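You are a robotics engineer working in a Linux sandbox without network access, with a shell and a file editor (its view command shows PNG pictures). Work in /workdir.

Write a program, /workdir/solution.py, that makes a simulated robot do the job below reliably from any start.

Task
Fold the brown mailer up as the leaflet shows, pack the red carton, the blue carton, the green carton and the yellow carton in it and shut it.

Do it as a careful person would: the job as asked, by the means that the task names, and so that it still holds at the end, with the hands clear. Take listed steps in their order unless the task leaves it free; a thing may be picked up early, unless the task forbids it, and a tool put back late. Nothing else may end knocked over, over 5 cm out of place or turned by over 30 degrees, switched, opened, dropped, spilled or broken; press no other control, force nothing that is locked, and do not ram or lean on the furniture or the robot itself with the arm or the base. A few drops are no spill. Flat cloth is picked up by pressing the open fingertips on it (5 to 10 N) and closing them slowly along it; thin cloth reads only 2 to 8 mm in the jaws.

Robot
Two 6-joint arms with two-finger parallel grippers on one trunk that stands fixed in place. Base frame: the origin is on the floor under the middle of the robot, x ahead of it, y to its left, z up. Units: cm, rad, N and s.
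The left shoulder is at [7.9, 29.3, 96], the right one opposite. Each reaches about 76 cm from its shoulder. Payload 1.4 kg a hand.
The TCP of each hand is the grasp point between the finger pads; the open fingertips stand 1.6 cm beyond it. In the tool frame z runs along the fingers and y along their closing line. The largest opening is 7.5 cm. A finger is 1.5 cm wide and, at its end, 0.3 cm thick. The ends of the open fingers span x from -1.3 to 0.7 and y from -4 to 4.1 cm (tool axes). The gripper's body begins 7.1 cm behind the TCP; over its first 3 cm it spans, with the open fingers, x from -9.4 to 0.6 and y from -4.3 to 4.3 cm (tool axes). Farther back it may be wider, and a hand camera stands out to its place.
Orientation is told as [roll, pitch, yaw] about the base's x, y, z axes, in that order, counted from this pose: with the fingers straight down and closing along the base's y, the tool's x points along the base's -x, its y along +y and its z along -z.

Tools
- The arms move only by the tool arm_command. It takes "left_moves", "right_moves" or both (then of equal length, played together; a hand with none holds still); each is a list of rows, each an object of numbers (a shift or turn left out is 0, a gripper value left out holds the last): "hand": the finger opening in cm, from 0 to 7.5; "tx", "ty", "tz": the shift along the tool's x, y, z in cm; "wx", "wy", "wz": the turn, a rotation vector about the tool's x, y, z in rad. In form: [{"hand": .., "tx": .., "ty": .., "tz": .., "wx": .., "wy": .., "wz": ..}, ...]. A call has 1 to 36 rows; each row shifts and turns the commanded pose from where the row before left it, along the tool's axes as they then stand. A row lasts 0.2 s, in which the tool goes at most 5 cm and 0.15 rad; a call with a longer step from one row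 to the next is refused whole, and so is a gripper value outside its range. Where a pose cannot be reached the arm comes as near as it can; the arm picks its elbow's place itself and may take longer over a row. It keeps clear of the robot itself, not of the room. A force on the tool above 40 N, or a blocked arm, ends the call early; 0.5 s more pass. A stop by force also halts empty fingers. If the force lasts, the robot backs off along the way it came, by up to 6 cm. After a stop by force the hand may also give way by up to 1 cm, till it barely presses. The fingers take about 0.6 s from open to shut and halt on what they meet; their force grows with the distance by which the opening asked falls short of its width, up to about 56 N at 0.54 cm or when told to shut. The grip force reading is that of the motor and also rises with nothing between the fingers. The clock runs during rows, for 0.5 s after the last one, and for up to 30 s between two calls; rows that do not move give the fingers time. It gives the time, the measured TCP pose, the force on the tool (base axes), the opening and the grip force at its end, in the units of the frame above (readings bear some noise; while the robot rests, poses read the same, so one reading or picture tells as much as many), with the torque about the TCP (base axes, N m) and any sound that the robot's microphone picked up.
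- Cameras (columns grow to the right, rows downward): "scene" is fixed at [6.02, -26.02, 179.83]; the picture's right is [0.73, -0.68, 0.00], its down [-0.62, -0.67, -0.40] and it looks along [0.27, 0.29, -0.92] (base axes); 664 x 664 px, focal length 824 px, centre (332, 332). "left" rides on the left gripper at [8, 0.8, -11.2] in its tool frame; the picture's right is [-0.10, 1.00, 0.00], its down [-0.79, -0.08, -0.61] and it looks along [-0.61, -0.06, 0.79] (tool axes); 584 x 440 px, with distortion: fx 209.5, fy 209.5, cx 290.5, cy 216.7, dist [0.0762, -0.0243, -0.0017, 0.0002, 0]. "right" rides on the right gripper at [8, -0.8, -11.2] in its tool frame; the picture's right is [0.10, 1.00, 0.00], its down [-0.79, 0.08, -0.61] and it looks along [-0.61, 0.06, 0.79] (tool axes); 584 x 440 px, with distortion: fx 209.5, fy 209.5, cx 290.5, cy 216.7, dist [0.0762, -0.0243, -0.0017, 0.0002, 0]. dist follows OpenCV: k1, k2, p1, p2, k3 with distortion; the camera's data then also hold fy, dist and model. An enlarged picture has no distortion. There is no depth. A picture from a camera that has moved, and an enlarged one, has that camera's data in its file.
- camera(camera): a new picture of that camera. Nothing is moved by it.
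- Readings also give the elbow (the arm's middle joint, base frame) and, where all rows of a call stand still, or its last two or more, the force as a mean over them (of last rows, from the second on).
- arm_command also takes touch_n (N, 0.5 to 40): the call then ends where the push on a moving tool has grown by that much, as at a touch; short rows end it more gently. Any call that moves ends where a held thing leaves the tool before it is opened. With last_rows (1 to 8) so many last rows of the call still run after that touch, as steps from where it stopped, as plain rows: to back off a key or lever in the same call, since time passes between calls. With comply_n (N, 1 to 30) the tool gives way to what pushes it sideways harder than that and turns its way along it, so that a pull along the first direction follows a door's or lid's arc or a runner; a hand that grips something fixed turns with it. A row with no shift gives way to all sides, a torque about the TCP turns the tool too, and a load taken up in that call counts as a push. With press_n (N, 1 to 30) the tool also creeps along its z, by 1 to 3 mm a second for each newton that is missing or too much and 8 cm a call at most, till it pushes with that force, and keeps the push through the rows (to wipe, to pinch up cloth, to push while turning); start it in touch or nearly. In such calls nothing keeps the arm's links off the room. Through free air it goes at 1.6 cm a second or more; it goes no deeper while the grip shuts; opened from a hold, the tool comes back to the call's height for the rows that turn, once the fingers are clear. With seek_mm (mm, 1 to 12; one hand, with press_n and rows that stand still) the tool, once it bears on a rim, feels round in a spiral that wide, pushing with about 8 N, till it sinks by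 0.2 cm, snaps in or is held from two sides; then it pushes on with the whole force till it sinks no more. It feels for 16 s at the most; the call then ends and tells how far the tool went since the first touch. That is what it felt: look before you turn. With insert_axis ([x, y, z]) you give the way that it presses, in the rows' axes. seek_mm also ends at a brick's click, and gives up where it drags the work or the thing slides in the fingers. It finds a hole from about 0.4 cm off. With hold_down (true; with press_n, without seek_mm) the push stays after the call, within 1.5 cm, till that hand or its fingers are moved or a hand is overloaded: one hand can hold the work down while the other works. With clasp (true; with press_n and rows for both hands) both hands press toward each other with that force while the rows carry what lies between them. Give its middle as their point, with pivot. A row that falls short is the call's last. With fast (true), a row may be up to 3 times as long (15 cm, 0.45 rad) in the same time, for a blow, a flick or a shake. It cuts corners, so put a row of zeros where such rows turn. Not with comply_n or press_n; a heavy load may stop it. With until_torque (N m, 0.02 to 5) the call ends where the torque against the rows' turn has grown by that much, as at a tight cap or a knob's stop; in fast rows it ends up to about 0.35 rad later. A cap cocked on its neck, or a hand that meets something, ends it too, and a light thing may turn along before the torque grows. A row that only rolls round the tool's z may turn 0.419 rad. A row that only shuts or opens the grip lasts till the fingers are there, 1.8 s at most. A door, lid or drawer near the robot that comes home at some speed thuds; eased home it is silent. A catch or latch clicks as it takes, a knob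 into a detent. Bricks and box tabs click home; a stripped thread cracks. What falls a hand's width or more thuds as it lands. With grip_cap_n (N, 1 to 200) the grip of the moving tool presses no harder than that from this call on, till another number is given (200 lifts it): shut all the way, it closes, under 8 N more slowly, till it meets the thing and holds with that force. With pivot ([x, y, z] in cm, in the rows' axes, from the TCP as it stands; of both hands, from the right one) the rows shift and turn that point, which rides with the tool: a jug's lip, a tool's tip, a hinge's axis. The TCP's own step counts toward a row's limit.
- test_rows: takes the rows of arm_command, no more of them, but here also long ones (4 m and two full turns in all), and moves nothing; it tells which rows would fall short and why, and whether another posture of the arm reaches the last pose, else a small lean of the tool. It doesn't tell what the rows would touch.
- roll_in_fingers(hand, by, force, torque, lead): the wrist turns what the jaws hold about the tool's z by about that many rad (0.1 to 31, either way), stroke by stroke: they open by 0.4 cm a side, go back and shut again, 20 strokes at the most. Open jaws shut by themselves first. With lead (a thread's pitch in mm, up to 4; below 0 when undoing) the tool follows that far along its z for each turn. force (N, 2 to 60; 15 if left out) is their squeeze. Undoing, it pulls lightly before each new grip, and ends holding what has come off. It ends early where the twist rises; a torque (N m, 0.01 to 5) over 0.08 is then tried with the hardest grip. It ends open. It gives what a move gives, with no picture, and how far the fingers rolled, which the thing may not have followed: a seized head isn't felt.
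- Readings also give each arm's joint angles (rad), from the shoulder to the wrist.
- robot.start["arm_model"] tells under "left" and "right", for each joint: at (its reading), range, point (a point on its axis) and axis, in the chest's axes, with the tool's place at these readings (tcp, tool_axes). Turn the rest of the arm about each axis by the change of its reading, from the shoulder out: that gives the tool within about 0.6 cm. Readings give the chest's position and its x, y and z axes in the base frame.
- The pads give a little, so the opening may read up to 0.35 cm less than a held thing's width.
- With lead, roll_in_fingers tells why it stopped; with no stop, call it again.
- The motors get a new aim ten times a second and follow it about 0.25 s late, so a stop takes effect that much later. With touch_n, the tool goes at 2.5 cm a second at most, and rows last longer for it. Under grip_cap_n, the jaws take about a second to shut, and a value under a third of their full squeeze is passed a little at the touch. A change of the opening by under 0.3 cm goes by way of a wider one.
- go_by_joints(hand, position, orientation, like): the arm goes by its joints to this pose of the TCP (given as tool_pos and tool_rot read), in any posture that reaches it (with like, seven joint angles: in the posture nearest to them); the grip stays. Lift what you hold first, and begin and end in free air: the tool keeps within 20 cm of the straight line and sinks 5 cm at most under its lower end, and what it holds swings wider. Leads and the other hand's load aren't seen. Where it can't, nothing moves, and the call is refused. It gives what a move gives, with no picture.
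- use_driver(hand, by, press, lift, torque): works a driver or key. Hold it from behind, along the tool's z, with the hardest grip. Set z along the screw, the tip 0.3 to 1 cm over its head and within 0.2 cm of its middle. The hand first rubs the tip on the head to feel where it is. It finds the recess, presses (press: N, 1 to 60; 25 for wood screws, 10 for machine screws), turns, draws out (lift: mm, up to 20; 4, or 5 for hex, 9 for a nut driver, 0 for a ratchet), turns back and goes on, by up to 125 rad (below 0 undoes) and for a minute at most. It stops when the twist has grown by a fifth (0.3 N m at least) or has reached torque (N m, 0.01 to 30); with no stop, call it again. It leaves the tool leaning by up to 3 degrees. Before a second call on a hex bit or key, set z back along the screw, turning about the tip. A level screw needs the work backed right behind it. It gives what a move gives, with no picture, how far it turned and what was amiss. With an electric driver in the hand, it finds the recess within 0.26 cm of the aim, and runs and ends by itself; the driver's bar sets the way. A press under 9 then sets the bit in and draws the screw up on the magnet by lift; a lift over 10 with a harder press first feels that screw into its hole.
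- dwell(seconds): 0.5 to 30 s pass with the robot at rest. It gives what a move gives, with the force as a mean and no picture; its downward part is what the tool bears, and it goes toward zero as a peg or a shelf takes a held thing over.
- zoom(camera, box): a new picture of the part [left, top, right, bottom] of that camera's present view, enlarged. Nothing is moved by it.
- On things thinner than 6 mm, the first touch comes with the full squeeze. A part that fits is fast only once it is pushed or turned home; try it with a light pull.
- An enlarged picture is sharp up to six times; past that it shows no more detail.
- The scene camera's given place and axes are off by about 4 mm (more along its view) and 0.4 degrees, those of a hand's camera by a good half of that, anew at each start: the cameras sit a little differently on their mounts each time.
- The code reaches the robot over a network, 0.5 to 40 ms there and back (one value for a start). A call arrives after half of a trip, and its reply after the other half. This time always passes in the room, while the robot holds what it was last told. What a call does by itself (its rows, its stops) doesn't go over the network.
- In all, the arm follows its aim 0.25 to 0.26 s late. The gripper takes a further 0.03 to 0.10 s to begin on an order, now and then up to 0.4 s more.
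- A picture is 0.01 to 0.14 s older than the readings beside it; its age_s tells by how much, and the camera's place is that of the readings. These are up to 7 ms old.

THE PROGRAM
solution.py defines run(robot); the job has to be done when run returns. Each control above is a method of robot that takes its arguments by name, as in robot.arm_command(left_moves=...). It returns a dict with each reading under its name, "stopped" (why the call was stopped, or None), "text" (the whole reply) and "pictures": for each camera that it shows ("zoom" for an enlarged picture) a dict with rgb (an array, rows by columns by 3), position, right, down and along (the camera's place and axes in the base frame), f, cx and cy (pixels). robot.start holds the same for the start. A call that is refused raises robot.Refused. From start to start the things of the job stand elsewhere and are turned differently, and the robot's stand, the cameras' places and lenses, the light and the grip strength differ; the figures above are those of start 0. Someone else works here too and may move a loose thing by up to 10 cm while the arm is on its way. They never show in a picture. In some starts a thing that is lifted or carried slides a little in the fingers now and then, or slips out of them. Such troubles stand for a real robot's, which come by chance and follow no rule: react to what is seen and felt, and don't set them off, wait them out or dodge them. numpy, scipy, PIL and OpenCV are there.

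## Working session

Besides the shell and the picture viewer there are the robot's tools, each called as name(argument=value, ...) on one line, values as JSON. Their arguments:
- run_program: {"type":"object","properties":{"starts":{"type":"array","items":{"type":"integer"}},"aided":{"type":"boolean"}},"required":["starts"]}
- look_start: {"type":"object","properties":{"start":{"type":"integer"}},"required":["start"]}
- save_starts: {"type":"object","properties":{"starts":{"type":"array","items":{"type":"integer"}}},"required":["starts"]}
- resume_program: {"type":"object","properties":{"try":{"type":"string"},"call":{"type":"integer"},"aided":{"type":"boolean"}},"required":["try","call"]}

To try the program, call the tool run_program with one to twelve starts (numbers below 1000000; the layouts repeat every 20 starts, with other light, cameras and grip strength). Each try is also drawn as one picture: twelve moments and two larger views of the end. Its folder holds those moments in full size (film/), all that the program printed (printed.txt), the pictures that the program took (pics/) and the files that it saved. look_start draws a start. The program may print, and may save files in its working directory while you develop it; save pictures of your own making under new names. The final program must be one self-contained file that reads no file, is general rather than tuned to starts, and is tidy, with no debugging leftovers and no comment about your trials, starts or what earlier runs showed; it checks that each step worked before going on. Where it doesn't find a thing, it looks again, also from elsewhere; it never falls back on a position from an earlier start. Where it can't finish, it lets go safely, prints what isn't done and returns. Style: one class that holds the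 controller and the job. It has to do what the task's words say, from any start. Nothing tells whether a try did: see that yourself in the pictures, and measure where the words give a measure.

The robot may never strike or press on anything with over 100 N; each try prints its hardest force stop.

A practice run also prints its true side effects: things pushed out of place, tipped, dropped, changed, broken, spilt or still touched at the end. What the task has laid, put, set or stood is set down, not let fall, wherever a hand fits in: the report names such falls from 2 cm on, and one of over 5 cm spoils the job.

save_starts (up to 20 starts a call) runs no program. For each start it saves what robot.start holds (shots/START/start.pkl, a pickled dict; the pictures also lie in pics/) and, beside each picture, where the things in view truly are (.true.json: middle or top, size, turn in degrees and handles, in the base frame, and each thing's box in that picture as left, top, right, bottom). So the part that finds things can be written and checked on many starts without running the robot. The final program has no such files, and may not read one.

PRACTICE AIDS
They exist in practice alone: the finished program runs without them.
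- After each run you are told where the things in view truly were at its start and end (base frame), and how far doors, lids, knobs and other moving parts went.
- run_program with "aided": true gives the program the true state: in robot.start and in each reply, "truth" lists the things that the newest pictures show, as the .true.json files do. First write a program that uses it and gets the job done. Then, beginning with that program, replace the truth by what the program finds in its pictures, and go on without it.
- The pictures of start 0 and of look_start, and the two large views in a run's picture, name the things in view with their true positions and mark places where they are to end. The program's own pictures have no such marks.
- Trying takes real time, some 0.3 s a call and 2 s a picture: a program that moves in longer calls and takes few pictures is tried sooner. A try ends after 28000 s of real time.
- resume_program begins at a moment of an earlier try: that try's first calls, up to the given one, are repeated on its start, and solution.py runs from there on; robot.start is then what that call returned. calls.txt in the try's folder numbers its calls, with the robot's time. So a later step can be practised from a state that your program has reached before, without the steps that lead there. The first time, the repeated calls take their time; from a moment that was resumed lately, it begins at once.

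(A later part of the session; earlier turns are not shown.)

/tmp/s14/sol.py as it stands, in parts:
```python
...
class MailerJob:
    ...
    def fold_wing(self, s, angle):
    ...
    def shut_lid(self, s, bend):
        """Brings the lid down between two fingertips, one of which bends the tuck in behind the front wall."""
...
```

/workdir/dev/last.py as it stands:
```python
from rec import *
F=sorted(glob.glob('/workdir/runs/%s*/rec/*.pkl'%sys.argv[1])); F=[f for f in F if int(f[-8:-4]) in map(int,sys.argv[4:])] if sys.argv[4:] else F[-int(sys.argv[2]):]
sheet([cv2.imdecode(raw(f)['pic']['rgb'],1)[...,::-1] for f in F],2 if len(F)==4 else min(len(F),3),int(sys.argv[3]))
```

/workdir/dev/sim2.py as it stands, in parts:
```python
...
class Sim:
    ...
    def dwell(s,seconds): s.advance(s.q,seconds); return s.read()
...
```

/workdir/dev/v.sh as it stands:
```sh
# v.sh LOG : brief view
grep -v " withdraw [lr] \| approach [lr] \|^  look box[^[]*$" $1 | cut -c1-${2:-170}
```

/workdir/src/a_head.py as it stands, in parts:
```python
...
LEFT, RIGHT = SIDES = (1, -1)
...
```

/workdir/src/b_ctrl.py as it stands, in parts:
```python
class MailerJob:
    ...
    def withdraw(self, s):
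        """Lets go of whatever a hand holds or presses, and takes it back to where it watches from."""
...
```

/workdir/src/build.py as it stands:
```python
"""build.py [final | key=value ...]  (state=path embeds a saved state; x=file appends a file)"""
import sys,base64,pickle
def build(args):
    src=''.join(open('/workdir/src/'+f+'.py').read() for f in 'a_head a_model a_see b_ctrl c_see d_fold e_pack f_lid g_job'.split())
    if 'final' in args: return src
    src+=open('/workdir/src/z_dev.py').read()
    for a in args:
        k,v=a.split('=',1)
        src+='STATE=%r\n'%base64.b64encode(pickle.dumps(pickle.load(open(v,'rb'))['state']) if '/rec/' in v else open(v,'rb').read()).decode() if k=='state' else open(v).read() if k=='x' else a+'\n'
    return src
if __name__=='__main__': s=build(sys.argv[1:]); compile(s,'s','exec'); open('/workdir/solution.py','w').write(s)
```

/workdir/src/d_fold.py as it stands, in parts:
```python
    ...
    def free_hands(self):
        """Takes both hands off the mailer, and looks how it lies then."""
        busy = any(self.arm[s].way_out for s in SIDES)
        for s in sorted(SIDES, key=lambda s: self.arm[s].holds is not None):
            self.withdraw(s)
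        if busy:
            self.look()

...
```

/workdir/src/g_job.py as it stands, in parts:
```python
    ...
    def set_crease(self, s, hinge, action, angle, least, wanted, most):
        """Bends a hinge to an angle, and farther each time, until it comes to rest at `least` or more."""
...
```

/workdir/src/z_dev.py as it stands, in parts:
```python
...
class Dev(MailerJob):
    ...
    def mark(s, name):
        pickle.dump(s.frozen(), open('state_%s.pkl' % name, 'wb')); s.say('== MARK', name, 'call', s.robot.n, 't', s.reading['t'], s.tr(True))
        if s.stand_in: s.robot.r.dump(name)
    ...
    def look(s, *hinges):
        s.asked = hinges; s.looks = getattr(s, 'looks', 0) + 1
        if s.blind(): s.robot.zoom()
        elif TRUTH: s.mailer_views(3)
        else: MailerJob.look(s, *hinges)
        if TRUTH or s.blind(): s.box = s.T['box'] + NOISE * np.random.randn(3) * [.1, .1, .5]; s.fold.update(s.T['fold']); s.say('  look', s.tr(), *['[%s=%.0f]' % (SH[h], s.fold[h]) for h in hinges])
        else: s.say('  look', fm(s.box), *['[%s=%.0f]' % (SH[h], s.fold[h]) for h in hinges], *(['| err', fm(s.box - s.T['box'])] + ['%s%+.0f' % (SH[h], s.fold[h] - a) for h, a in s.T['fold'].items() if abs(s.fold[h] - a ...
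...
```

resume_program(try="059_start14", call=319, aided=true)

```text
start 14: the program ran to its end; ended at 871 s after 377 calls; force stops 0; side effects: none; picture: runs/062_start14/film.png
truly, at the start (base frame, cm): brown mailer middle [33.5, 0.3, 74.1], turned -83.0 degrees; red carton middle [50.5, 20.3, 75.0], turned -134.0 degrees; brown mailer inside top [33.9, 0.3, 74.3], turned -83.0 degrees; blue carton middle [49.8, -21.6, 75.0], turned 89.0 degrees; green carton middle [58.0, 20.4, 75.0], turned 83.0 degrees; yellow carton middle [55.6, -16.1, 75.0], turned -110.0 degrees; brown mailer right inner wall middle [35.6, -17.3, 74.1], turned to -0.0 degrees (shut 90.0, open 0.0); brown mailer left inner wall middle [31.3, 17.8, 74.1], turned to -0.0 degrees (shut 90.0, open 0.0); brown mailer right wall top middle [35.3, -14.3, 74.1], turned to -0.0 degrees (shut 90.0, open 0.0); brown mailer right front ear middle [27.1, -11.3, 74.1], turned to -0.0 degrees (shut 90.0, open 0.0); brown mailer left wall top middle [31.7, 14.8, 74.1], turned to -0.0 degrees (shut 90.0, open 0.0); brown mailer right outer wall middle [34.9, -11.3, 74.1], turned to -0.0 degrees (shut 90.0, open 0.0)
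truly, at the end (base frame, cm): brown mailer middle [28.9, 22.5, 79.3], turned 19.0 degrees; red carton middle [25.0, 22.5, 75.9], turned -161.0 degrees; brown mailer inside top [28.9, 22.7, 78.9], turned 19.0 degrees; green carton middle [25.1, 22.5, 79.1], turned 19.0 degrees; brown mailer left front ear middle [20.0, 22.2, 82.4], turned to 89.4 degrees (shut 90.0, open 0.0); brown mailer left wall top middle [19.1, 24.9, 79.4], turned to 93.7 degrees (shut 90.0, open 0.0); brown mailer left lid wing middle [18.0, 29.6, 76.9], turned to 81.0 degrees (shut 90.0, open 0.0); brown mailer left outer wall middle [19.6, 22.2, 79.3], turned to 89.5 degrees (shut 90.0, open 0.0); brown mailer left inner wall middle [20.3, 22.5, 79.3], turned to 85.6 degrees (shut 90.0, open 0.0); brown mailer front wall middle [28.0, 25.0, 84.6], turned to 87.3 degrees (shut 90.0, open 0.0); brown mailer tuck flap middle [23.7, 37.5, 78.1], turned to 69.9 degrees (shut 90.0, open 0.0); brown mailer lid middle [25.4, 32.4, 75.0], turned to 9.2 degrees (shut 90.0, open 0.0); brown mailer back wall middle [28.0, 25.2, 74.1], turned to 89.0 degrees (shut 90.0, open 0.0); brown mailer right front ear middle [36.1, 27.8, 82.4], turned to 89.4 degrees (shut 90.0, open 0.0); brown mailer right lid wing middle [32.7, 34.7, 76.9], turned to 94.1 degrees (shut 90.0, open 0.0); brown mailer right wall top middle [35.1, 30.6, 79.4], turned to 80.3 degrees (shut 90.0, open 0.0)
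truly, parts that move: brown mailer right inner wall turns from 90 (shut) to 0 (open) degrees: -0 at the start, -0 to 99.1 on the way, 98.9 at the end; brown mailer left inner wall turns from 90 (shut) to 0 (open) degrees: -0 at the start, -0 to 112.4 on the way, 85.6 at the end; brown mailer right wall top turns from 90 (shut) to 0 (open) degrees: -0 at the start, -0 to 80.3 on the way, 80.3 at the end; brown mailer right front ear turns from 90 (shut) to 0 (open) degrees: -0 at the start, -0 to 89.4 on the way, 89.4 at the end; brown mailer left wall top turns from 90 (shut) to 0 (open) degrees: -0 at the start, -0 to 94.7 on the way, 93.7 at the end; brown mailer right outer wall turns from 90 (shut) to 0 (open) degrees: -0 at the start, -0 to 89.6 on the way, 89.6 at the end; brown mailer left lid wing turns from 90 (shut) to 0 (open) degrees: 0.3 at the start, 0.3 to 143.2 on the way, 81 at the end; brown mailer right lid wing turns from 90 (shut) to 0 (open) degrees: 0.1 at the start, 0.1 to 165.6 on the way, 94.1 at the end
```

```bash
cd /workdir; sh dev/v.sh runs/062_start14/log.txt 150 | head -230
```

```text
-- raising the right wall
-- locking the right wall
-- raising the left wall
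-- locking the left wall
323 484 hold_front r @-5.3,2.5,3.6 e-0.3,0.2,-0.1 F-1,-1,1 w3.95  box 37.2,0.3,0.0/0
324 486 pinch r @-5.3,2.5,3.6 e-0.1,-0.0,-0.1 F-0,0,1 w0.26  box 36.7,0.3,-1.0/0
325 486 carry r @-5.3,2.5,3.6 e0.0,-0.1,0.0 F-3,2,2 w0.26  box 37.1,0.7,-1.0/1
326 488 hold_front r @-5.3,2.5,3.6 e0.0,0.0,-0.1 F-3,0,13 w0.26  box 37.0,0.6,-1.0/0
330 492 lock_side l @-2.4,8.0,2.2 e-0.2,0.3,-0.0 F-3,1,1 w4.00  box 37.0,0.6,0.0/1
331 494 seat_tab l @-2.4,8.5,2.3 e-0.1,0.1,-0.0 F-0,-0,-0 w0.82  box 37.0,0.6,0.0/0 Lt=68 Li=112
332 496 seat_tab l @-2.4,8.5,2.3 e-0.0,0.0,0.0 F1,-2,-1 w1.40  box 37.0,0.6,0.0/0 Lt=70 Li=106
333 498 seat_tab l @-2.4,8.5,2.0 e-0.1,0.1,0.1 F-4,4,9 w0.95  box 37.0,0.6,0.0/0 Li=111
  !!  heard: click
334 500 seat_tab l @-2.4,8.5,2.0 e-0.1,-0.0,-0.1 F0,0,15 w0.96  box 37.0,0.6,0.0/0 Lt=81 Li=99
335 502 seat_tab l @-2.4,8.5,2.0 e-0.1,0.1,-0.2 F1,0,4 w0.96  box 37.0,0.6,0.0/0
336 503 seat_tab l @-2.4,8.5,2.0 e-0.1,0.1,-0.2 F-0,0,1 w3.01  box 37.0,0.6,0.0/0
  look box 37.0,0.6,0.0/0 [Lo=90] [Lt=81] [Li=98]
== MARK 5 call 340 t 507.1 box 37.0,0.6,0.0/0 F=87 B=87 Lid=6 Lfe=89 Lbe=89 Lo=90 Lt=81 Li=98 Rfe=89 Rbe=89 Ro=90 Rt=80 Ri=99
  see scene 0.76 red -0.4,-1.1,-17.4 
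  see scene 0.01 blue -0.1,0.1,0.3 
  see scene 0.11 green -0.0,-0.1,1.9 
  see scene 0.03 yellow -0.1,0.1,0.1 
  see scene 0.78 red -0.4,-1.1,-17.8 
  see left 0.03 red -0.1,-0.0,-0.1 
  cartons red 13.4,19.7/46 blue 13.0,-22.6/88 green 21.0,19.7/85 yellow 18.5,-16.6/70
  see right 1.16 blue -0.1,0.2,2.4 
packing the blue carton: the blue carton is not where it was
  see scene 0.76 red -0.4,-1.1,-17.6 
  see scene 0.01 blue -0.1,0.1,0.4 
  see scene 0.10 green -0.0,-0.1,1.9 
  see scene 0.03 yellow -0.1,0.1,0.1 
  see scene 0.79 red -0.4,-1.1,-17.6 
  see left 0.02 red -0.1,-0.0,0.0 
  cartons red 13.4,19.7/46 blue 13.0,-22.6/88 green 21.0,19.7/85 yellow 18.5,-16.6/70
  see right 0.61 blue 0.3,0.0,-59.5 
packing the blue carton: the blue carton is not where it was
  see scene 0.76 red -0.4,-1.1,-17.7 
  see scene 0.01 blue -0.1,0.1,0.4 
  see scene 0.10 green -0.0,-0.1,1.8 
  see scene 0.03 yellow -0.1,0.1,0.1 
  see scene 0.79 red -0.4,-1.1,-17.6 
  see left 0.02 red -0.1,-0.0,-0.1 
  cartons red 13.4,19.7/46 blue 13.0,-22.6/88 green 21.0,19.7/85 yellow 18.5,-16.6/70
  see right 0.64 blue 0.2,-0.1,-76.3 
packing the blue carton: the blue carton is not where it was
  see scene 0.77 red -0.4,-1.1,-17.7 
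  see scene 0.01 blue -0.1,0.1,0.4 
  see scene 0.10 green -0.0,-0.1,2.0 
  see scene 0.03 yellow -0.1,0.1,0.1 
  see scene 0.77 red -0.4,-1.1,-17.8 
  see left 0.03 red -0.1,-0.0,-0.0 
  cartons red 13.4,19.7/46 blue 13.0,-22.6/88 green 21.0,19.7/85 yellow 18.5,-16.6/70
  see right 1.20 blue -0.1,0.2,2.9 
packing the blue carton: the blue carton is not where it was
  see scene 0.77 red -0.4,-1.1,-17.7 
  see scene 0.01 blue -0.1,0.1,0.4 
  see scene 0.10 green -0.0,-0.1,2.2 
  see scene 0.03 yellow -0.1,0.1,0.1 
  see scene 0.79 red -0.4,-1.1,-17.7 
  see left 0.03 red -0.0,-0.0,0.0 
  cartons red 13.5,19.7/46 blue 13.0,-22.6/88 green 21.0,19.7/85 yellow 18.5,-16.6/70
  see right 0.65 blue -0.1,-0.2,88.5 
packing the blue carton: the blue carton is not where it was
  see scene 0.77 red -0.4,-1.1,-17.8 
  see scene 0.01 blue -0.1,0.1,0.4 
  see scene 0.10 green -0.0,-0.1,2.0 
  see scene 0.03 yellow -0.1,0.1,0.1 
  see scene 0.77 red -0.4,-1.1,-17.7 
  see left 0.02 red -0.0,-0.0,0.1 
  cartons red 13.5,19.7/46 blue 13.0,-22.6/88 green 21.0,19.7/85 yellow 18.5,-16.6/70
  see right 1.17 blue -0.1,0.2,2.9 
packing the blue carton: the blue carton is not where it was
  see scene 0.76 red -0.3,-1.3,-28.0 
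  see scene 0.01 blue -0.1,0.1,0.4 
  see scene 0.10 green -0.0,-0.1,2.0 
  see scene 0.03 yellow -0.1,0.1,0.1 
  see scene 0.74 red -0.2,-1.5,-38.6 
  see left 0.02 red -0.0,-0.0,-0.1 
  cartons red 13.5,19.7/46 blue 13.0,-22.6/88 green 21.0,19.7/85 yellow 18.5,-16.6/70
  see right 0.34 blue -0.1,0.2,2.8 
448 571 pick r @13.0,22.5,0.8 e-0.2,0.1,0.1 F-0,1,1 w5.81  box 37.0,0.6,0.0/0
449 574 pick r @13.0,22.5,0.8 e0.1,0.1,-0.0 F-1,0,1 w3.10  box 37.0,0.6,0.0/0
450 575 pick r @13.0,22.5,3.8 e-0.0,0.1,-0.1 F1,0,-2 w3.10  box 37.0,0.6,0.0/0
451 579 bring r @-0.3,3.5,8.2 e-0.3,0.1,0.0 F-2,3,0 w3.09  box 37.0,0.6,0.0/0
452 580 pack r @1.4,3.5,3.8 e-0.2,0.3,0.1 F-4,2,0 w3.08  box 37.0,0.6,0.0/0
453 581 pack r @1.4,3.5,3.8 e0.2,-0.1,0.3 F-1,1,1 w3.08  box 37.0,0.6,0.0/0
454 582 pack r @1.4,3.5,3.8 e0.2,-0.1,0.3 F-2,2,0 w3.08  box 37.0,0.6,0.0/0
455 583 put_down r @1.8,3.5,1.5 e-0.4,0.2,0.4 F-7,5,16 w3.08  box 37.0,0.6,0.0/0
456 585 put_down r @1.8,3.5,1.5 e0.0,-0.1,0.2 F-1,0,2 w3.98  box 37.0,0.6,0.0/0
  see scene 0.79 red -0.4,-1.1,-18.7 
  see scene 0.06 blue 0.1,-0.1,0.3 
  see scene 0.10 green -0.0,-0.1,2.0 
  see scene 0.03 yellow -0.1,0.1,0.2 
  see scene 0.77 red -0.2,-1.6,-39.2 
  see left 0.02 red -0.0,-0.0,0.0 
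  cartons red 13.5,19.7/46 blue 1.8,-3.8/90 green 21.0,19.7/85 yellow 18.5,-16.6/70
  see left 0.04 red 0.1,0.0,-0.0 
473 596 pick l @13.6,19.7,0.8 e-0.1,0.1,-0.1 F-4,0,1 w7.50  box 37.0,0.6,0.0/0
474 598 pick l @13.6,19.7,0.8 e0.2,0.1,-0.1 F-3,1,2 w6.03  box 37.0,0.6,0.0/0
475 600 pick l @13.6,19.7,3.8 e0.0,0.2,-0.2 F1,-0,-2 w6.03  box 37.0,0.6,0.0/0
476 602 bring l @-3.0,16.0,4.0 e0.1,-0.0,-0.0 F-2,1,-1 w6.03  box 37.0,0.6,0.0/0
477 604 put_down l @-3.0,16.0,1.0 e-0.3,0.1,-0.0 F-1,1,1 w6.03  box 37.0,0.6,0.0/0
478 605 put_down l @-3.0,16.0,1.0 e-0.2,0.2,-0.1 F-0,-0,0 w6.85  box 37.0,0.6,0.0/0
  see scene 0.17 red 0.1,-0.1,-0.6 
  see scene 0.06 blue 0.1,-0.1,0.1 
  see scene 0.06 green -0.1,-0.1,0.7 
  see scene 0.03 yellow -0.1,0.1,0.1 
  see left 0.07 red 0.0,0.2,0.5 
  cartons red -3.3,16.4/47 blue 1.8,-3.8/90 green 20.9,19.7/84 yellow 18.5,-16.6/70
  see left 0.05 red 0.0,0.3,0.5 
493 614 pick l @-3.3,16.5,0.8 e-0.3,0.2,-0.0 F-0,1,2 w5.74  box 37.0,0.6,0.0/0
494 617 pick l @-3.3,16.5,0.8 e0.0,0.2,-0.0 F-3,2,1 w3.09  box 37.0,0.6,0.0/0
495 618 pick l @-3.3,16.5,3.8 e0.2,0.0,-0.1 F0,-0,-2 w3.09  box 37.0,0.6,0.0/0
496 625 bring l @-0.3,3.5,8.2 e-0.4,-0.0,-0.1 F-2,2,0 w3.09  box 37.0,0.6,0.0/0
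497 626 pack l @1.4,3.5,3.8 e-0.2,0.2,-0.1 F-3,3,2 w3.09  box 37.0,0.6,0.0/0
498 627 pack l @1.4,3.5,3.8 e0.2,-0.2,0.0 F0,-0,1 w3.09  box 37.0,0.6,0.0/0
499 628 pack l @1.4,3.5,3.8 e0.1,-0.2,-0.1 F2,-1,0 w3.09  box 37.0,0.6,0.0/0
500 629 put_down l @1.8,3.5,1.5 e0.0,-0.1,0.1 F-3,1,2 w3.09  box 37.0,0.6,0.0/1
501 631 put_down l @1.8,3.5,1.5 e0.1,-0.2,0.1 F-3,3,3 w3.89  box 37.0,0.6,0.0/1
  see scene 0.09 red 0.2,-0.2,-0.9 
  see scene 0.17 blue 0.3,-0.3,-2.3 
  see scene 0.04 green -0.1,-0.1,0.5 
  see scene 0.03 yellow -0.1,0.1,0.1 
  see scene 0.17 blue 0.3,-0.3,-2.3 
  see left 0.16 blue 0.2,0.0,1.5 
  see right 0.98 blue 1.5,5.2,-27.8 
  cartons red 2.1,3.4/90 blue 1.9,-3.7/91 green 20.9,19.7/83 yellow 18.5,-16.6/70
  see right 0.30 yellow 0.0,0.2,0.9 
520 642 pick r @18.6,16.5,0.8 e-0.1,0.2,0.1 F1,0,2 w5.75  box 37.0,0.6,0.0/0
521 646 pick r @18.6,16.5,0.8 e0.1,0.3,-0.0 F1,0,2 w3.06  box 37.0,0.6,0.0/0
522 647 pick r @18.6,16.5,3.8 e0.0,0.3,-0.3 F1,-1,-3 w3.06  box 37.0,0.6,0.0/0
523 652 bring r @-2.1,3.5,8.2 e0.2,0.1,-0.0 F-3,2,-1 w3.06  box 37.0,0.6,0.0/0
524 653 pack r @-1.9,3.5,3.8 e0.7,-0.1,0.4 F-0,1,4 w3.06  box 37.0,0.6,0.0/2
525 654 pack r @-1.9,3.5,3.8 e0.8,-0.3,0.4 F2,-0,3 w3.06  box 37.0,0.6,0.0/3
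526 654 pack r @-1.9,3.5,3.8 e0.8,-0.3,0.4 F1,-2,3 w3.06  box 37.0,0.6,0.0/4
527 656 put_down r @-2.1,3.5,1.5 e0.2,-0.1,0.4 F-1,1,5 w3.06  box 37.1,0.7,0.0/7 B=82 Lid=1
528 657 put_down r @-2.1,3.5,1.5 e0.1,-0.1,0.3 F1,-1,4 w3.87  box 37.0,0.7,-1.0/8 F=82
  see scene 0.08 red 0.2,-0.1,-1.7 
  see scene 0.18 blue 0.2,-0.4,-1.7 
  see scene 0.05 green -0.1,-0.1,0.5 
  see scene 0.14 yellow 0.2,-0.1,-2.0 
  see scene 0.18 blue 0.2,-0.4,-1.7 
  see scene 0.17 yellow 0.3,-0.3,-2.6 
  see left 0.25 blue 0.5,-1.4,0.7 
  see left 0.03 yellow 0.1,-0.3,-0.3 
  see right 0.97 blue 1.6,4.8,-35.2 
  cartons red 2.3,3.4/90 blue 3.2,-4.0/88 green 20.7,19.9/85 yellow -1.6,-3.9/91
  see left 0.02 green 0.2,0.3,-0.1 
549 668 pick l @21.0,20.3,0.8 e-0.2,0.1,-0.1 F-2,-1,2 w7.49  box 36.9,0.8,-1.0/0
550 671 pick l @21.0,20.3,0.8 e-0.0,0.1,-0.1 F-2,0,1 w6.03  box 36.9,0.8,-1.0/0
551 672 pick l @21.0,20.3,3.8 e0.2,0.1,-0.2 F1,-1,-2 w6.03  box 36.9,0.8,-1.0/0
552 675 bring l @-0.0,16.0,4.0 e-0.2,0.0,-0.2 F-1,1,2 w6.03  box 36.9,0.8,-1.0/0
553 677 put_down l @-0.0,16.0,1.0 e-0.4,0.1,-0.1 F1,-0,2 w6.03  box 36.9,0.8,-1.0/0
554 678 put_down l @-0.0,16.0,1.0 e-0.3,0.1,-0.1 F-3,1,1 w6.82  box 36.9,0.8,-1.0/0
  see scene 0.06 red 0.2,-0.1,-1.1 
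  see scene 0.18 blue 0.2,-0.4,-1.7 
  see scene 0.14 green 0.2,-0.1,0.5 
  see scene 0.14 yellow 0.2,-0.1,-2.0 
  see scene 0.18 blue 0.2,-0.4,-1.7 
  see scene 0.12 yellow 0.2,-0.1,-3.3 
  see left 0.27 blue 0.3,-0.9,1.1 
  see left 0.08 green -0.1,0.2,0.8 
  see right 0.96 blue 1.7,5.0,-35.6 
  cartons red 2.3,3.4/91 blue 3.2,-4.0/88 green -0.4,16.4/55 yellow -1.5,-3.7/88
  see left 0.07 green 0.0,0.3,0.3 
574 687 pick l @-0.4,16.5,0.8 e-0.3,0.1,-0.2 F-1,-0,2 w5.78  box 36.9,0.8,-1.0/0
575 690 pick l @-0.4,16.5,0.8 e-0.0,0.0,-0.2 F3,-1,4 w3.06  box 36.9,0.8,-1.0/0
576 691 pick l @-0.4,16.5,3.8 e0.1,0.1,-0.2 F-0,-1,-3 w3.06  box 36.9,0.8,-1.0/0
577 699 bring l @-2.1,3.5,8.2 e-0.1,0.1,-0.2 F-3,3,-0 w3.06  box 36.9,0.8,-1.0/0 T=34
578 700 pack l @-1.9,3.5,3.8 e-0.2,0.3,-0.1 F0,-0,1 w3.06  box 36.9,0.8,-1.0/0
579 701 pack l @-1.9,3.5,3.8 e0.0,0.1,-0.2 F-4,1,1 w3.06  box 36.9,0.8,-1.0/0
580 702 put_down l @-2.1,3.5,1.5 e0.3,-0.3,0.2 F-1,1,5 w3.06  box 36.9,0.8,-1.0/6
581 704 put_down l @-2.1,3.5,1.5 e0.3,-0.3,0.0 F-1,1,3 w3.90  box 36.9,0.8,-1.0/8 Lid=8
  see scene 0.10 red 0.2,-0.2,-0.6 
  see scene 0.18 blue 0.3,-0.4,-0.7 
  see scene 0.16 green 0.3,-0.2,-1.5 
  see scene 0.17 yellow 0.3,-0.3,-2.5 
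  see scene 0.19 blue 0.2,-0.3,-0.7 
  see scene 0.17 green 0.3,-0.2,-1.5 
  see scene 0.17 yellow 0.3,-0.3,-2.5 
  see left 0.17 blue 0.0,0.0,1.3 
  see left 0.92 green 1.0,-4.1,21.6 
  see left 0.30 yellow 0.4,-1.4,-0.2 
  see right 0.97 blue 1.7,5.0,-34.3 
  see right 0.42 green 0.5,2.7,-0.9 
  see right 0.91 yellow 1.2,5.2,-25.7 
  cartons red 3.3,3.2/87 blue 3.1,-3.6/91 green -1.4,3.1/88 yellow -1.4,-3.8/89
== MARK 6 call 603 t 709.7 box 37.0,0.9,-2.0/0 F=82 B=82 Lid=5 T=34 Lfe=89 Lbe=89 Lo=90 Lt=81 Li=98 Rfe=89 Rbe=89 Ro=90 Rt=80 Ri=99
-- folding the tuck
605 717 hold_lid r @6.0,6.2,7.9 e-0.4,0.1,-0.1 F-1,2,2 w5.01  box 37.0,0.9,-2.0/0
606 719 pinch r @6.0,6.2,7.9 e-0.1,-0.0,0.0 F-1,0,1 w0.26  box 37.0,0.9,-2.0/0
607 720 fold_tuck r @6.0,6.2,7.9 e0.2,0.0,-0.0 F1,-1,11 w0.25  box 37.0,0.9,-2.0/2 Lid=8
611 725 curl l @8.3,2.0,19.1 e-0.3,0.1,-0.2 F-0,0,1 w0.00  box 37.0,0.9,-2.0/3
612 732 curl l @4.3,2.0,14.5 e0.6,0.2,-0.2 F-1,1,5 w4.01  box 37.0,0.9,-2.0/4 T=117
613 734 curl l @5.0,2.0,18.3 e0.1,0.1,-0.0 F-5,3,-2 w2.96  box 37.0,0.9,-2.0/4 T=67
  look box 37.0,0.9,-2.0/4 [T=67]
-- folding the left wing
619 744 curl l @8.2,10.8,9.7 e-0.6,0.1,-0.3 F4,2,-3 w0.00  box 37.0,0.9,-2.0/4
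620 751 curl l @4.9,5.2,9.6 e0.2,0.1,-0.1 F-2,2,1 w2.10  box 36.9,0.8,-2.0/2 Lw=143
621 753 curl l @5.1,10.2,9.6 e0.2,0.1,-0.1 F-2,-3,1 w2.61  box 36.9,0.8,-2.0/3 Lw=82
  look box 36.9,0.8,-2.0/3 [Lw=82]
-- folding the right wing
634 771 hold_front l @-5.6,2.5,3.6 e-0.4,0.2,-0.2 F-0,1,2 w4.02  box 36.9,0.8,-2.0/0
635 772 pinch l @-5.6,2.5,3.6 e-0.1,-0.0,-0.1 F1,1,4 w0.27  box 36.6,0.8,-2.0/0 F=87
636 773 carry l @-5.6,2.5,3.6 e-0.2,0.1,-0.1 F0,1,2 w0.27  box 36.7,0.6,0.0/0
637 774 hold_front l @-5.6,2.5,3.6 e-0.1,0.1,-0.1 F-3,4,16 w0.27  box 36.7,0.5,0.0/0
641 779 curl r @8.4,10.8,9.6 e-0.5,0.1,-0.1 F4,2,-2 w0.00  box 36.7,0.5,0.0/0
642 786 curl r @5.1,5.2,9.6 e0.7,0.1,0.3 F0,2,2 w2.03  box 36.7,0.6,1.0/1 Lid=11 Rw=19
643 788 curl r @5.3,10.2,9.6 e0.0,0.3,-0.1 F3,0,-1 w2.61  box 36.5,0.4,-1.0/1 Rw=17
  look box 36.5,0.4,-1.0/1 [Rw=17]
649 798 curl r @6.8,10.8,10.0 e-0.5,0.3,-0.2 F3,1,-2 w0.00  box 36.5,0.4,-1.0/1
650 805 curl r @3.6,5.2,9.5 e1.2,0.5,-0.4 F-1,4,2 w2.09  box 37.1,1.1,4.0/0 Rw=128
651 807 curl r @3.8,10.2,9.5 e0.4,0.2,-0.0 F-3,-1,1 w2.55  box 37.1,1.1,4.0/1 Rw=72
  look box 37.1,1.1,4.0/1 [Rw=72]
657 816 curl r @6.8,10.8,10.0 e-0.5,0.2,-0.3 F2,-0,-2 w0.00  box 37.1,1.1,4.0/1
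658 823 curl r @3.9,4.8,9.5 e0.6,0.2,-0.2 F-3,2,0 w1.25  box 37.2,1.1,4.0/0 Lid=2 Rw=166
659 825 curl r @3.7,10.2,9.5 e0.2,0.2,-0.1 F-4,-2,2 w2.55  box 37.2,1.1,4.0/0 Rw=94
  look box 37.2,1.1,4.0/0 [Rw=94]
== MARK 7 call 663 t 830.0 box 37.2,1.1,4.0/0 F=87 B=91 Lid=5 T=66 Lfe=89 Lbe=89 Lo=90 Lt=81 Li=98 Lw=81 Rfe=89 Rbe=90 Ro=90 Rt=80 Ri=99 Rw=94
-- shutting the lid
672 843 shut_lid l @3.5,0.0,15.1 e-0.3,0.0,0.1 F-3,1,0 w6.15 STRAIN10 box 37.1,1.0,3.0/0
673 845 shut_lid l @2.9,0.0,13.8 e-0.9,-0.0,0.3 F5,-2,2 w4.50  box 37.1,1.0,3.0/0 Lid=14 T=89
674 848 shut_lid l @-1.6,-0.0,6.5 e0.6,-0.2,0.8 F-2,0,12 w5.12  box 34.9,0.7,4.0/0 Lid=32 T=122 Lt=95 Li=86
675 850 shut_lid l @-2.9,-0.0,5.7 e4.7,-0.7,2.0 F1,6,22 w4.47  box 35.7,0.4,5.0/18 Lid=28 T=93
shutting the lid: something is in the way of the hand
freeing the left hand: something is in the way of the hand
  look box 32.3,18.4,59.0/26 [Lid=6] [T=63]
  !! out of reach, approached as far as the arm can: row 10 (row 10: the arm would meet the robot's body; short by 0.9 cm and 0.052 rad)
  !! out of reach, approached as far as the arm can: row 1 (row 1: the arm would meet the robot's body; short by 1.5 cm and 0.087 rad)
shutting the lid: out of reach, approached as far as the arm can: row 1 (row 1: the arm would meet the robot's body; short by 1.5 cm and 0.087 rad)
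```

View /workdir/runs/062_start14/film.png

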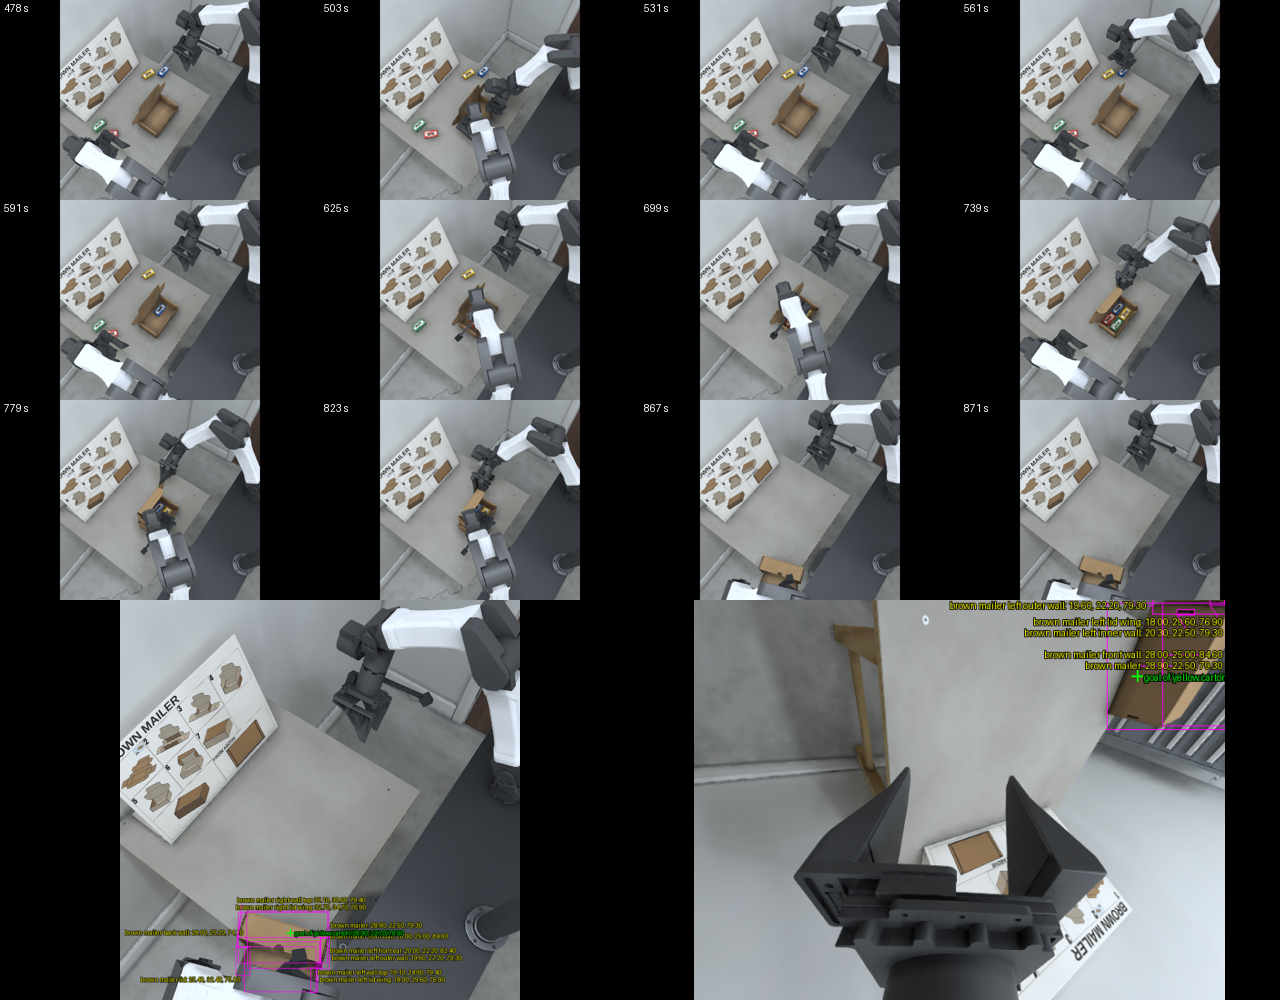

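```bash
cd /workdir; cat > /tmp/x1.py <<'E'
def EXTRA(j):
    j.set_crease(LEFT, ('wing', LEFT), lambda a: j.fold_wing(LEFT, a), 160, 87, 93, 170)
    j.free_hands(); j.mark('7b')
    j.shut_lid(LEFT, 112)
    j.withdraw(LEFT); j.look('lid','tuck'); j.robot.dwell(seconds=10); j.look('lid','tuck')
E
python3 src/build.py state=runs/062_start14/state_7.pkl FIRST=7 LAST=7 "SPLIT=('shut_lid',)" PICS=True x=/tmp/x1.py
```

```text
(no output)
```

resume_program(try="062_start14", call=663, aided=true)

```text
start 14: the program ran to its end; ended at 919 s after 68 calls; force stops 0; side effects: none; picture: runs/063_start14/film.png
truly, at the start (base frame, cm): brown mailer middle [33.5, 0.3, 74.1], turned -83.0 degrees; red carton middle [50.5, 20.3, 75.0], turned -134.0 degrees; brown mailer inside top [33.9, 0.3, 74.3], turned -83.0 degrees; blue carton middle [49.8, -21.6, 75.0], turned 89.0 degrees; green carton middle [58.0, 20.4, 75.0], turned 83.0 degrees; yellow carton middle [55.6, -16.1, 75.0], turned -110.0 degrees; brown mailer right inner wall middle [35.6, -17.3, 74.1], turned to -0.0 degrees (shut 90.0, open 0.0); brown mailer left inner wall middle [31.3, 17.8, 74.1], turned to -0.0 degrees (shut 90.0, open 0.0); brown mailer right wall top middle [35.3, -14.3, 74.1], turned to -0.0 degrees (shut 90.0, open 0.0); brown mailer right front ear middle [27.1, -11.3, 74.1], turned to -0.0 degrees (shut 90.0, open 0.0); brown mailer left wall top middle [31.7, 14.8, 74.1], turned to -0.0 degrees (shut 90.0, open 0.0); brown mailer right outer wall middle [34.9, -11.3, 74.1], turned to -0.0 degrees (shut 90.0, open 0.0)
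truly, at the end (base frame, cm): brown mailer middle [37.7, -0.2, 74.1], turned -89.0 degrees; red carton middle [39.3, 3.2, 75.3], turned 100.0 degrees; brown mailer inside top [38.1, -0.2, 74.3], turned -89.0 degrees; green carton middle [35.6, 3.1, 75.3], turned -85.0 degrees; yellow carton middle [36.4, -3.7, 75.3], turned -88.0 degrees; brown mailer right wall top middle [37.8, -8.7, 79.7], turned to 80.3 degrees (shut 90.0, open 0.0); brown mailer right lid wing middle [37.5, -7.7, 81.0], turned to 97.1 degrees (shut 90.0, open 0.0); brown mailer left wall top middle [37.6, 8.3, 79.7], turned to 80.7 degrees (shut 90.0, open 0.0); brown mailer left lid wing middle [37.3, 7.4, 81.0], turned to 91.9 degrees (shut 90.0, open 0.0); brown mailer right outer wall middle [37.8, -9.1, 76.9], turned to 89.6 degrees (shut 90.0, open 0.0); brown mailer left outer wall middle [37.6, 8.6, 76.9], turned to 89.6 degrees (shut 90.0, open 0.0); brown mailer right front ear middle [34.9, -8.8, 76.7], turned to 89.5 degrees (shut 90.0, open 0.0); brown mailer right inner wall middle [37.8, -8.4, 77.1], turned to 98.8 degrees (shut 90.0, open 0.0); brown mailer right back ear middle [40.6, -8.7, 76.7], turned to 89.5 degrees (shut 90.0, open 0.0); brown mailer left inner wall middle [37.6, 7.9, 77.1], turned to 98.4 degrees (shut 90.0, open 0.0); brown mailer tuck flap middle [32.3, -0.3, 84.7], turned to 55.5 degrees (shut 90.0, open 0.0)
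truly, parts that move: brown mailer right inner wall turns from 90 (shut) to 0 (open) degrees: -0 at the start, -0 to 99.1 on the way, 98.8 at the end; brown mailer left inner wall turns from 90 (shut) to 0 (open) degrees: -0 at the start, -0 to 112.4 on the way, 98.4 at the end; brown mailer right wall top turns from 90 (shut) to 0 (open) degrees: -0 at the start, -0 to 80.3 on the way, 80.3 at the end; brown mailer right front ear turns from 90 (shut) to 0 (open) degrees: -0 at the start, -0 to 89.5 on the way, 89.5 at the end; brown mailer left wall top turns from 90 (shut) to 0 (open) degrees: -0 at the start, -0 to 81.1 on the way, 80.7 at the end; brown mailer right outer wall turns from 90 (shut) to 0 (open) degrees: -0 at the start, -0 to 89.6 on the way, 89.6 at the end; brown mailer left lid wing turns from 90 (shut) to 0 (open) degrees: 0.3 at the start, 0.3 to 161.4 on the way, 91.9 at the end; brown mailer right lid wing turns from 90 (shut) to 0 (open) degrees: 0.1 at the start, -1.5 to 168.1 on the way, 97.1 at the end
```

```bash
cd /workdir; sh dev/v.sh runs/063_start14/log.txt 150 | head -80
```

```text
-- folding the left wing
672 843 hold_front r @-5.3,2.5,3.6 e-0.3,0.3,-0.0 F1,0,2 w4.02  box 37.1,0.5,2.0/0
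673 845 pinch r @-5.3,2.5,3.6 e-0.1,0.2,-0.0 F-2,2,2 w0.26  box 37.1,0.4,2.0/0
674 846 carry r @-5.3,2.5,3.6 e0.0,0.0,0.0 F2,-2,-1 w0.26  box 37.1,0.5,1.0/0
675 847 hold_front r @-5.3,2.5,3.6 e0.2,0.1,0.1 F1,-2,8 w0.26  box 37.1,0.5,0.0/1
679 852 curl l @7.2,10.8,9.9 e-0.6,0.1,-0.3 F3,2,-2 w0.00  box 37.1,0.5,0.0/1
680 859 curl l @4.2,4.9,9.6 e0.1,0.1,-0.1 F-0,2,1 w1.41  box 37.1,0.2,-1.0/0 Lw=161
681 861 curl l @4.1,10.2,9.6 e-0.1,0.2,0.1 F-3,-1,2 w2.64  box 37.2,0.2,-1.0/0 Lw=92
  look box 37.2,0.2,-1.0/0 [Lw=92]
== MARK 7b call 692 t 873.1 box 37.1,0.2,-1.0/0 F=86 B=91 Lid=6 T=64 Lfe=89 Lbe=89 Lo=90 Lt=81 Li=98 Lw=92 Rfe=89 Rbe=90 Ro=90 Rt=80 Ri=99 Rw=97
694 878 shut_lid l @3.3,0.0,15.1 e-0.2,0.1,0.2 F-6,2,-0 w6.28 STRAIN13 box 37.1,0.2,-1.0/0 T=66
695 879 shut_lid l @2.8,-0.0,14.8 e-0.4,0.2,-0.0 F6,-2,1 w5.60 STRAIN12 box 37.1,0.2,-1.0/0 Lid=11 T=70
697 880 shut_lid l @2.7,0.0,14.3 e-0.5,-0.2,0.3 F6,-4,1 w5.09 STRAIN7 box 37.1,0.2,-1.0/0 Lid=14 T=76
699 882 shut_lid l @2.8,0.0,13.7 e-0.8,-0.1,0.3 F2,-2,0 w4.51  box 37.2,0.2,-1.0/0 T=89
700 882 shut_lid l @2.2,0.0,13.5 e-0.5,0.3,0.3 F-5,2,1 w4.52  box 37.2,0.2,-1.0/0 T=92
702 884 shut_lid l @1.1,-0.0,12.6 e-0.4,0.1,0.2 F6,-2,4 w4.55  box 37.1,0.2,-1.0/0 Lid=23 T=96
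704 885 shut_lid l @0.3,-0.0,11.5 e-0.3,0.1,0.4 F4,-0,7 w5.16  box 37.1,0.2,-1.0/0 Lid=29
706 886 shut_lid l @-0.3,-0.0,10.5 e-0.8,0.1,0.3 F3,-1,5 w5.16  box 37.1,0.2,-1.0/0 Lid=43 T=90
708 887 shut_lid l @-0.8,0.0,9.5 e-1.1,0.2,0.1 F1,-1,6 w5.14  box 37.1,0.2,-1.0/0 Lid=56 T=86
710 888 shut_lid l @-1.2,-0.0,8.5 e-1.1,0.3,-0.0 F0,-2,4 w5.14  box 37.2,0.2,-1.0/0 Lid=65
712 889 shut_lid l @-1.5,-0.0,7.5 e-0.6,0.1,-0.1 F2,-1,2 w5.14  box 38.0,0.0,0.0/0 Lid=73 T=79
714 890 shut_lid l @-1.7,-0.0,6.5 e-0.6,0.2,-0.1 F1,-1,2 w5.18  box 38.1,0.0,0.0/0 F=90 Lid=80 T=77
715 891 shut_lid l @-2.8,0.0,6.7 e1.1,-0.4,0.5 F-2,2,3 w6.34  box 39.1,-0.3,-1.0/0 Lid=72 T=66
717 892 shut_lid l @-4.0,0.0,6.4 e1.0,-0.3,0.4 F-2,2,2 w6.37  box 38.1,-0.2,0.0/0 Lid=79
719 893 shut_lid l @-2.9,-0.0,5.7 e-0.1,-0.2,0.6 F-5,3,14 w2.98  box 37.6,-0.2,1.0/0 Lid=86 T=50
721 902 shut_lid l @-2.9,-0.0,5.7 e-0.1,-0.2,0.6 F-1,1,17 w2.98  box 37.7,-0.2,1.0/0 T=39
  look box 37.7,-0.2,1.0/0 [Lid=76] [T=55]
  look box 37.7,-0.2,1.0/0 [Lid=76] [T=55]
END box 37.7,-0.2,1.0/0 F=91 B=91 Lid=76 T=55 Lfe=90 Lbe=89 Lo=90 Lt=81 Li=98 Lw=92 Rfe=90 Rbe=90 Ro=90 Rt=80 Ri=99 Rw=97
```

```bash
cd /workdir; ls runs/063_start14/rec | tr '\n' ' '; python3 dev/last.py 063 0 420 698 703 707 711 713 716 718 730 731
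```

```text
0668.pkl 0669.pkl 0670.pkl 0676.pkl 0677.pkl 0684.pkl 0685.pkl 0690.pkl 0691.pkl 0692.pkl 0696.pkl 0698.pkl 0701.pkl 0703.pkl 0705.pkl 0707.pkl 0709.pkl 0711.pkl 0713.pkl 0716.pkl 0718.pkl 0725.pkl 0726.pkl 0727.pkl 0729.pkl 0730.pkl 0731.pkl 
```

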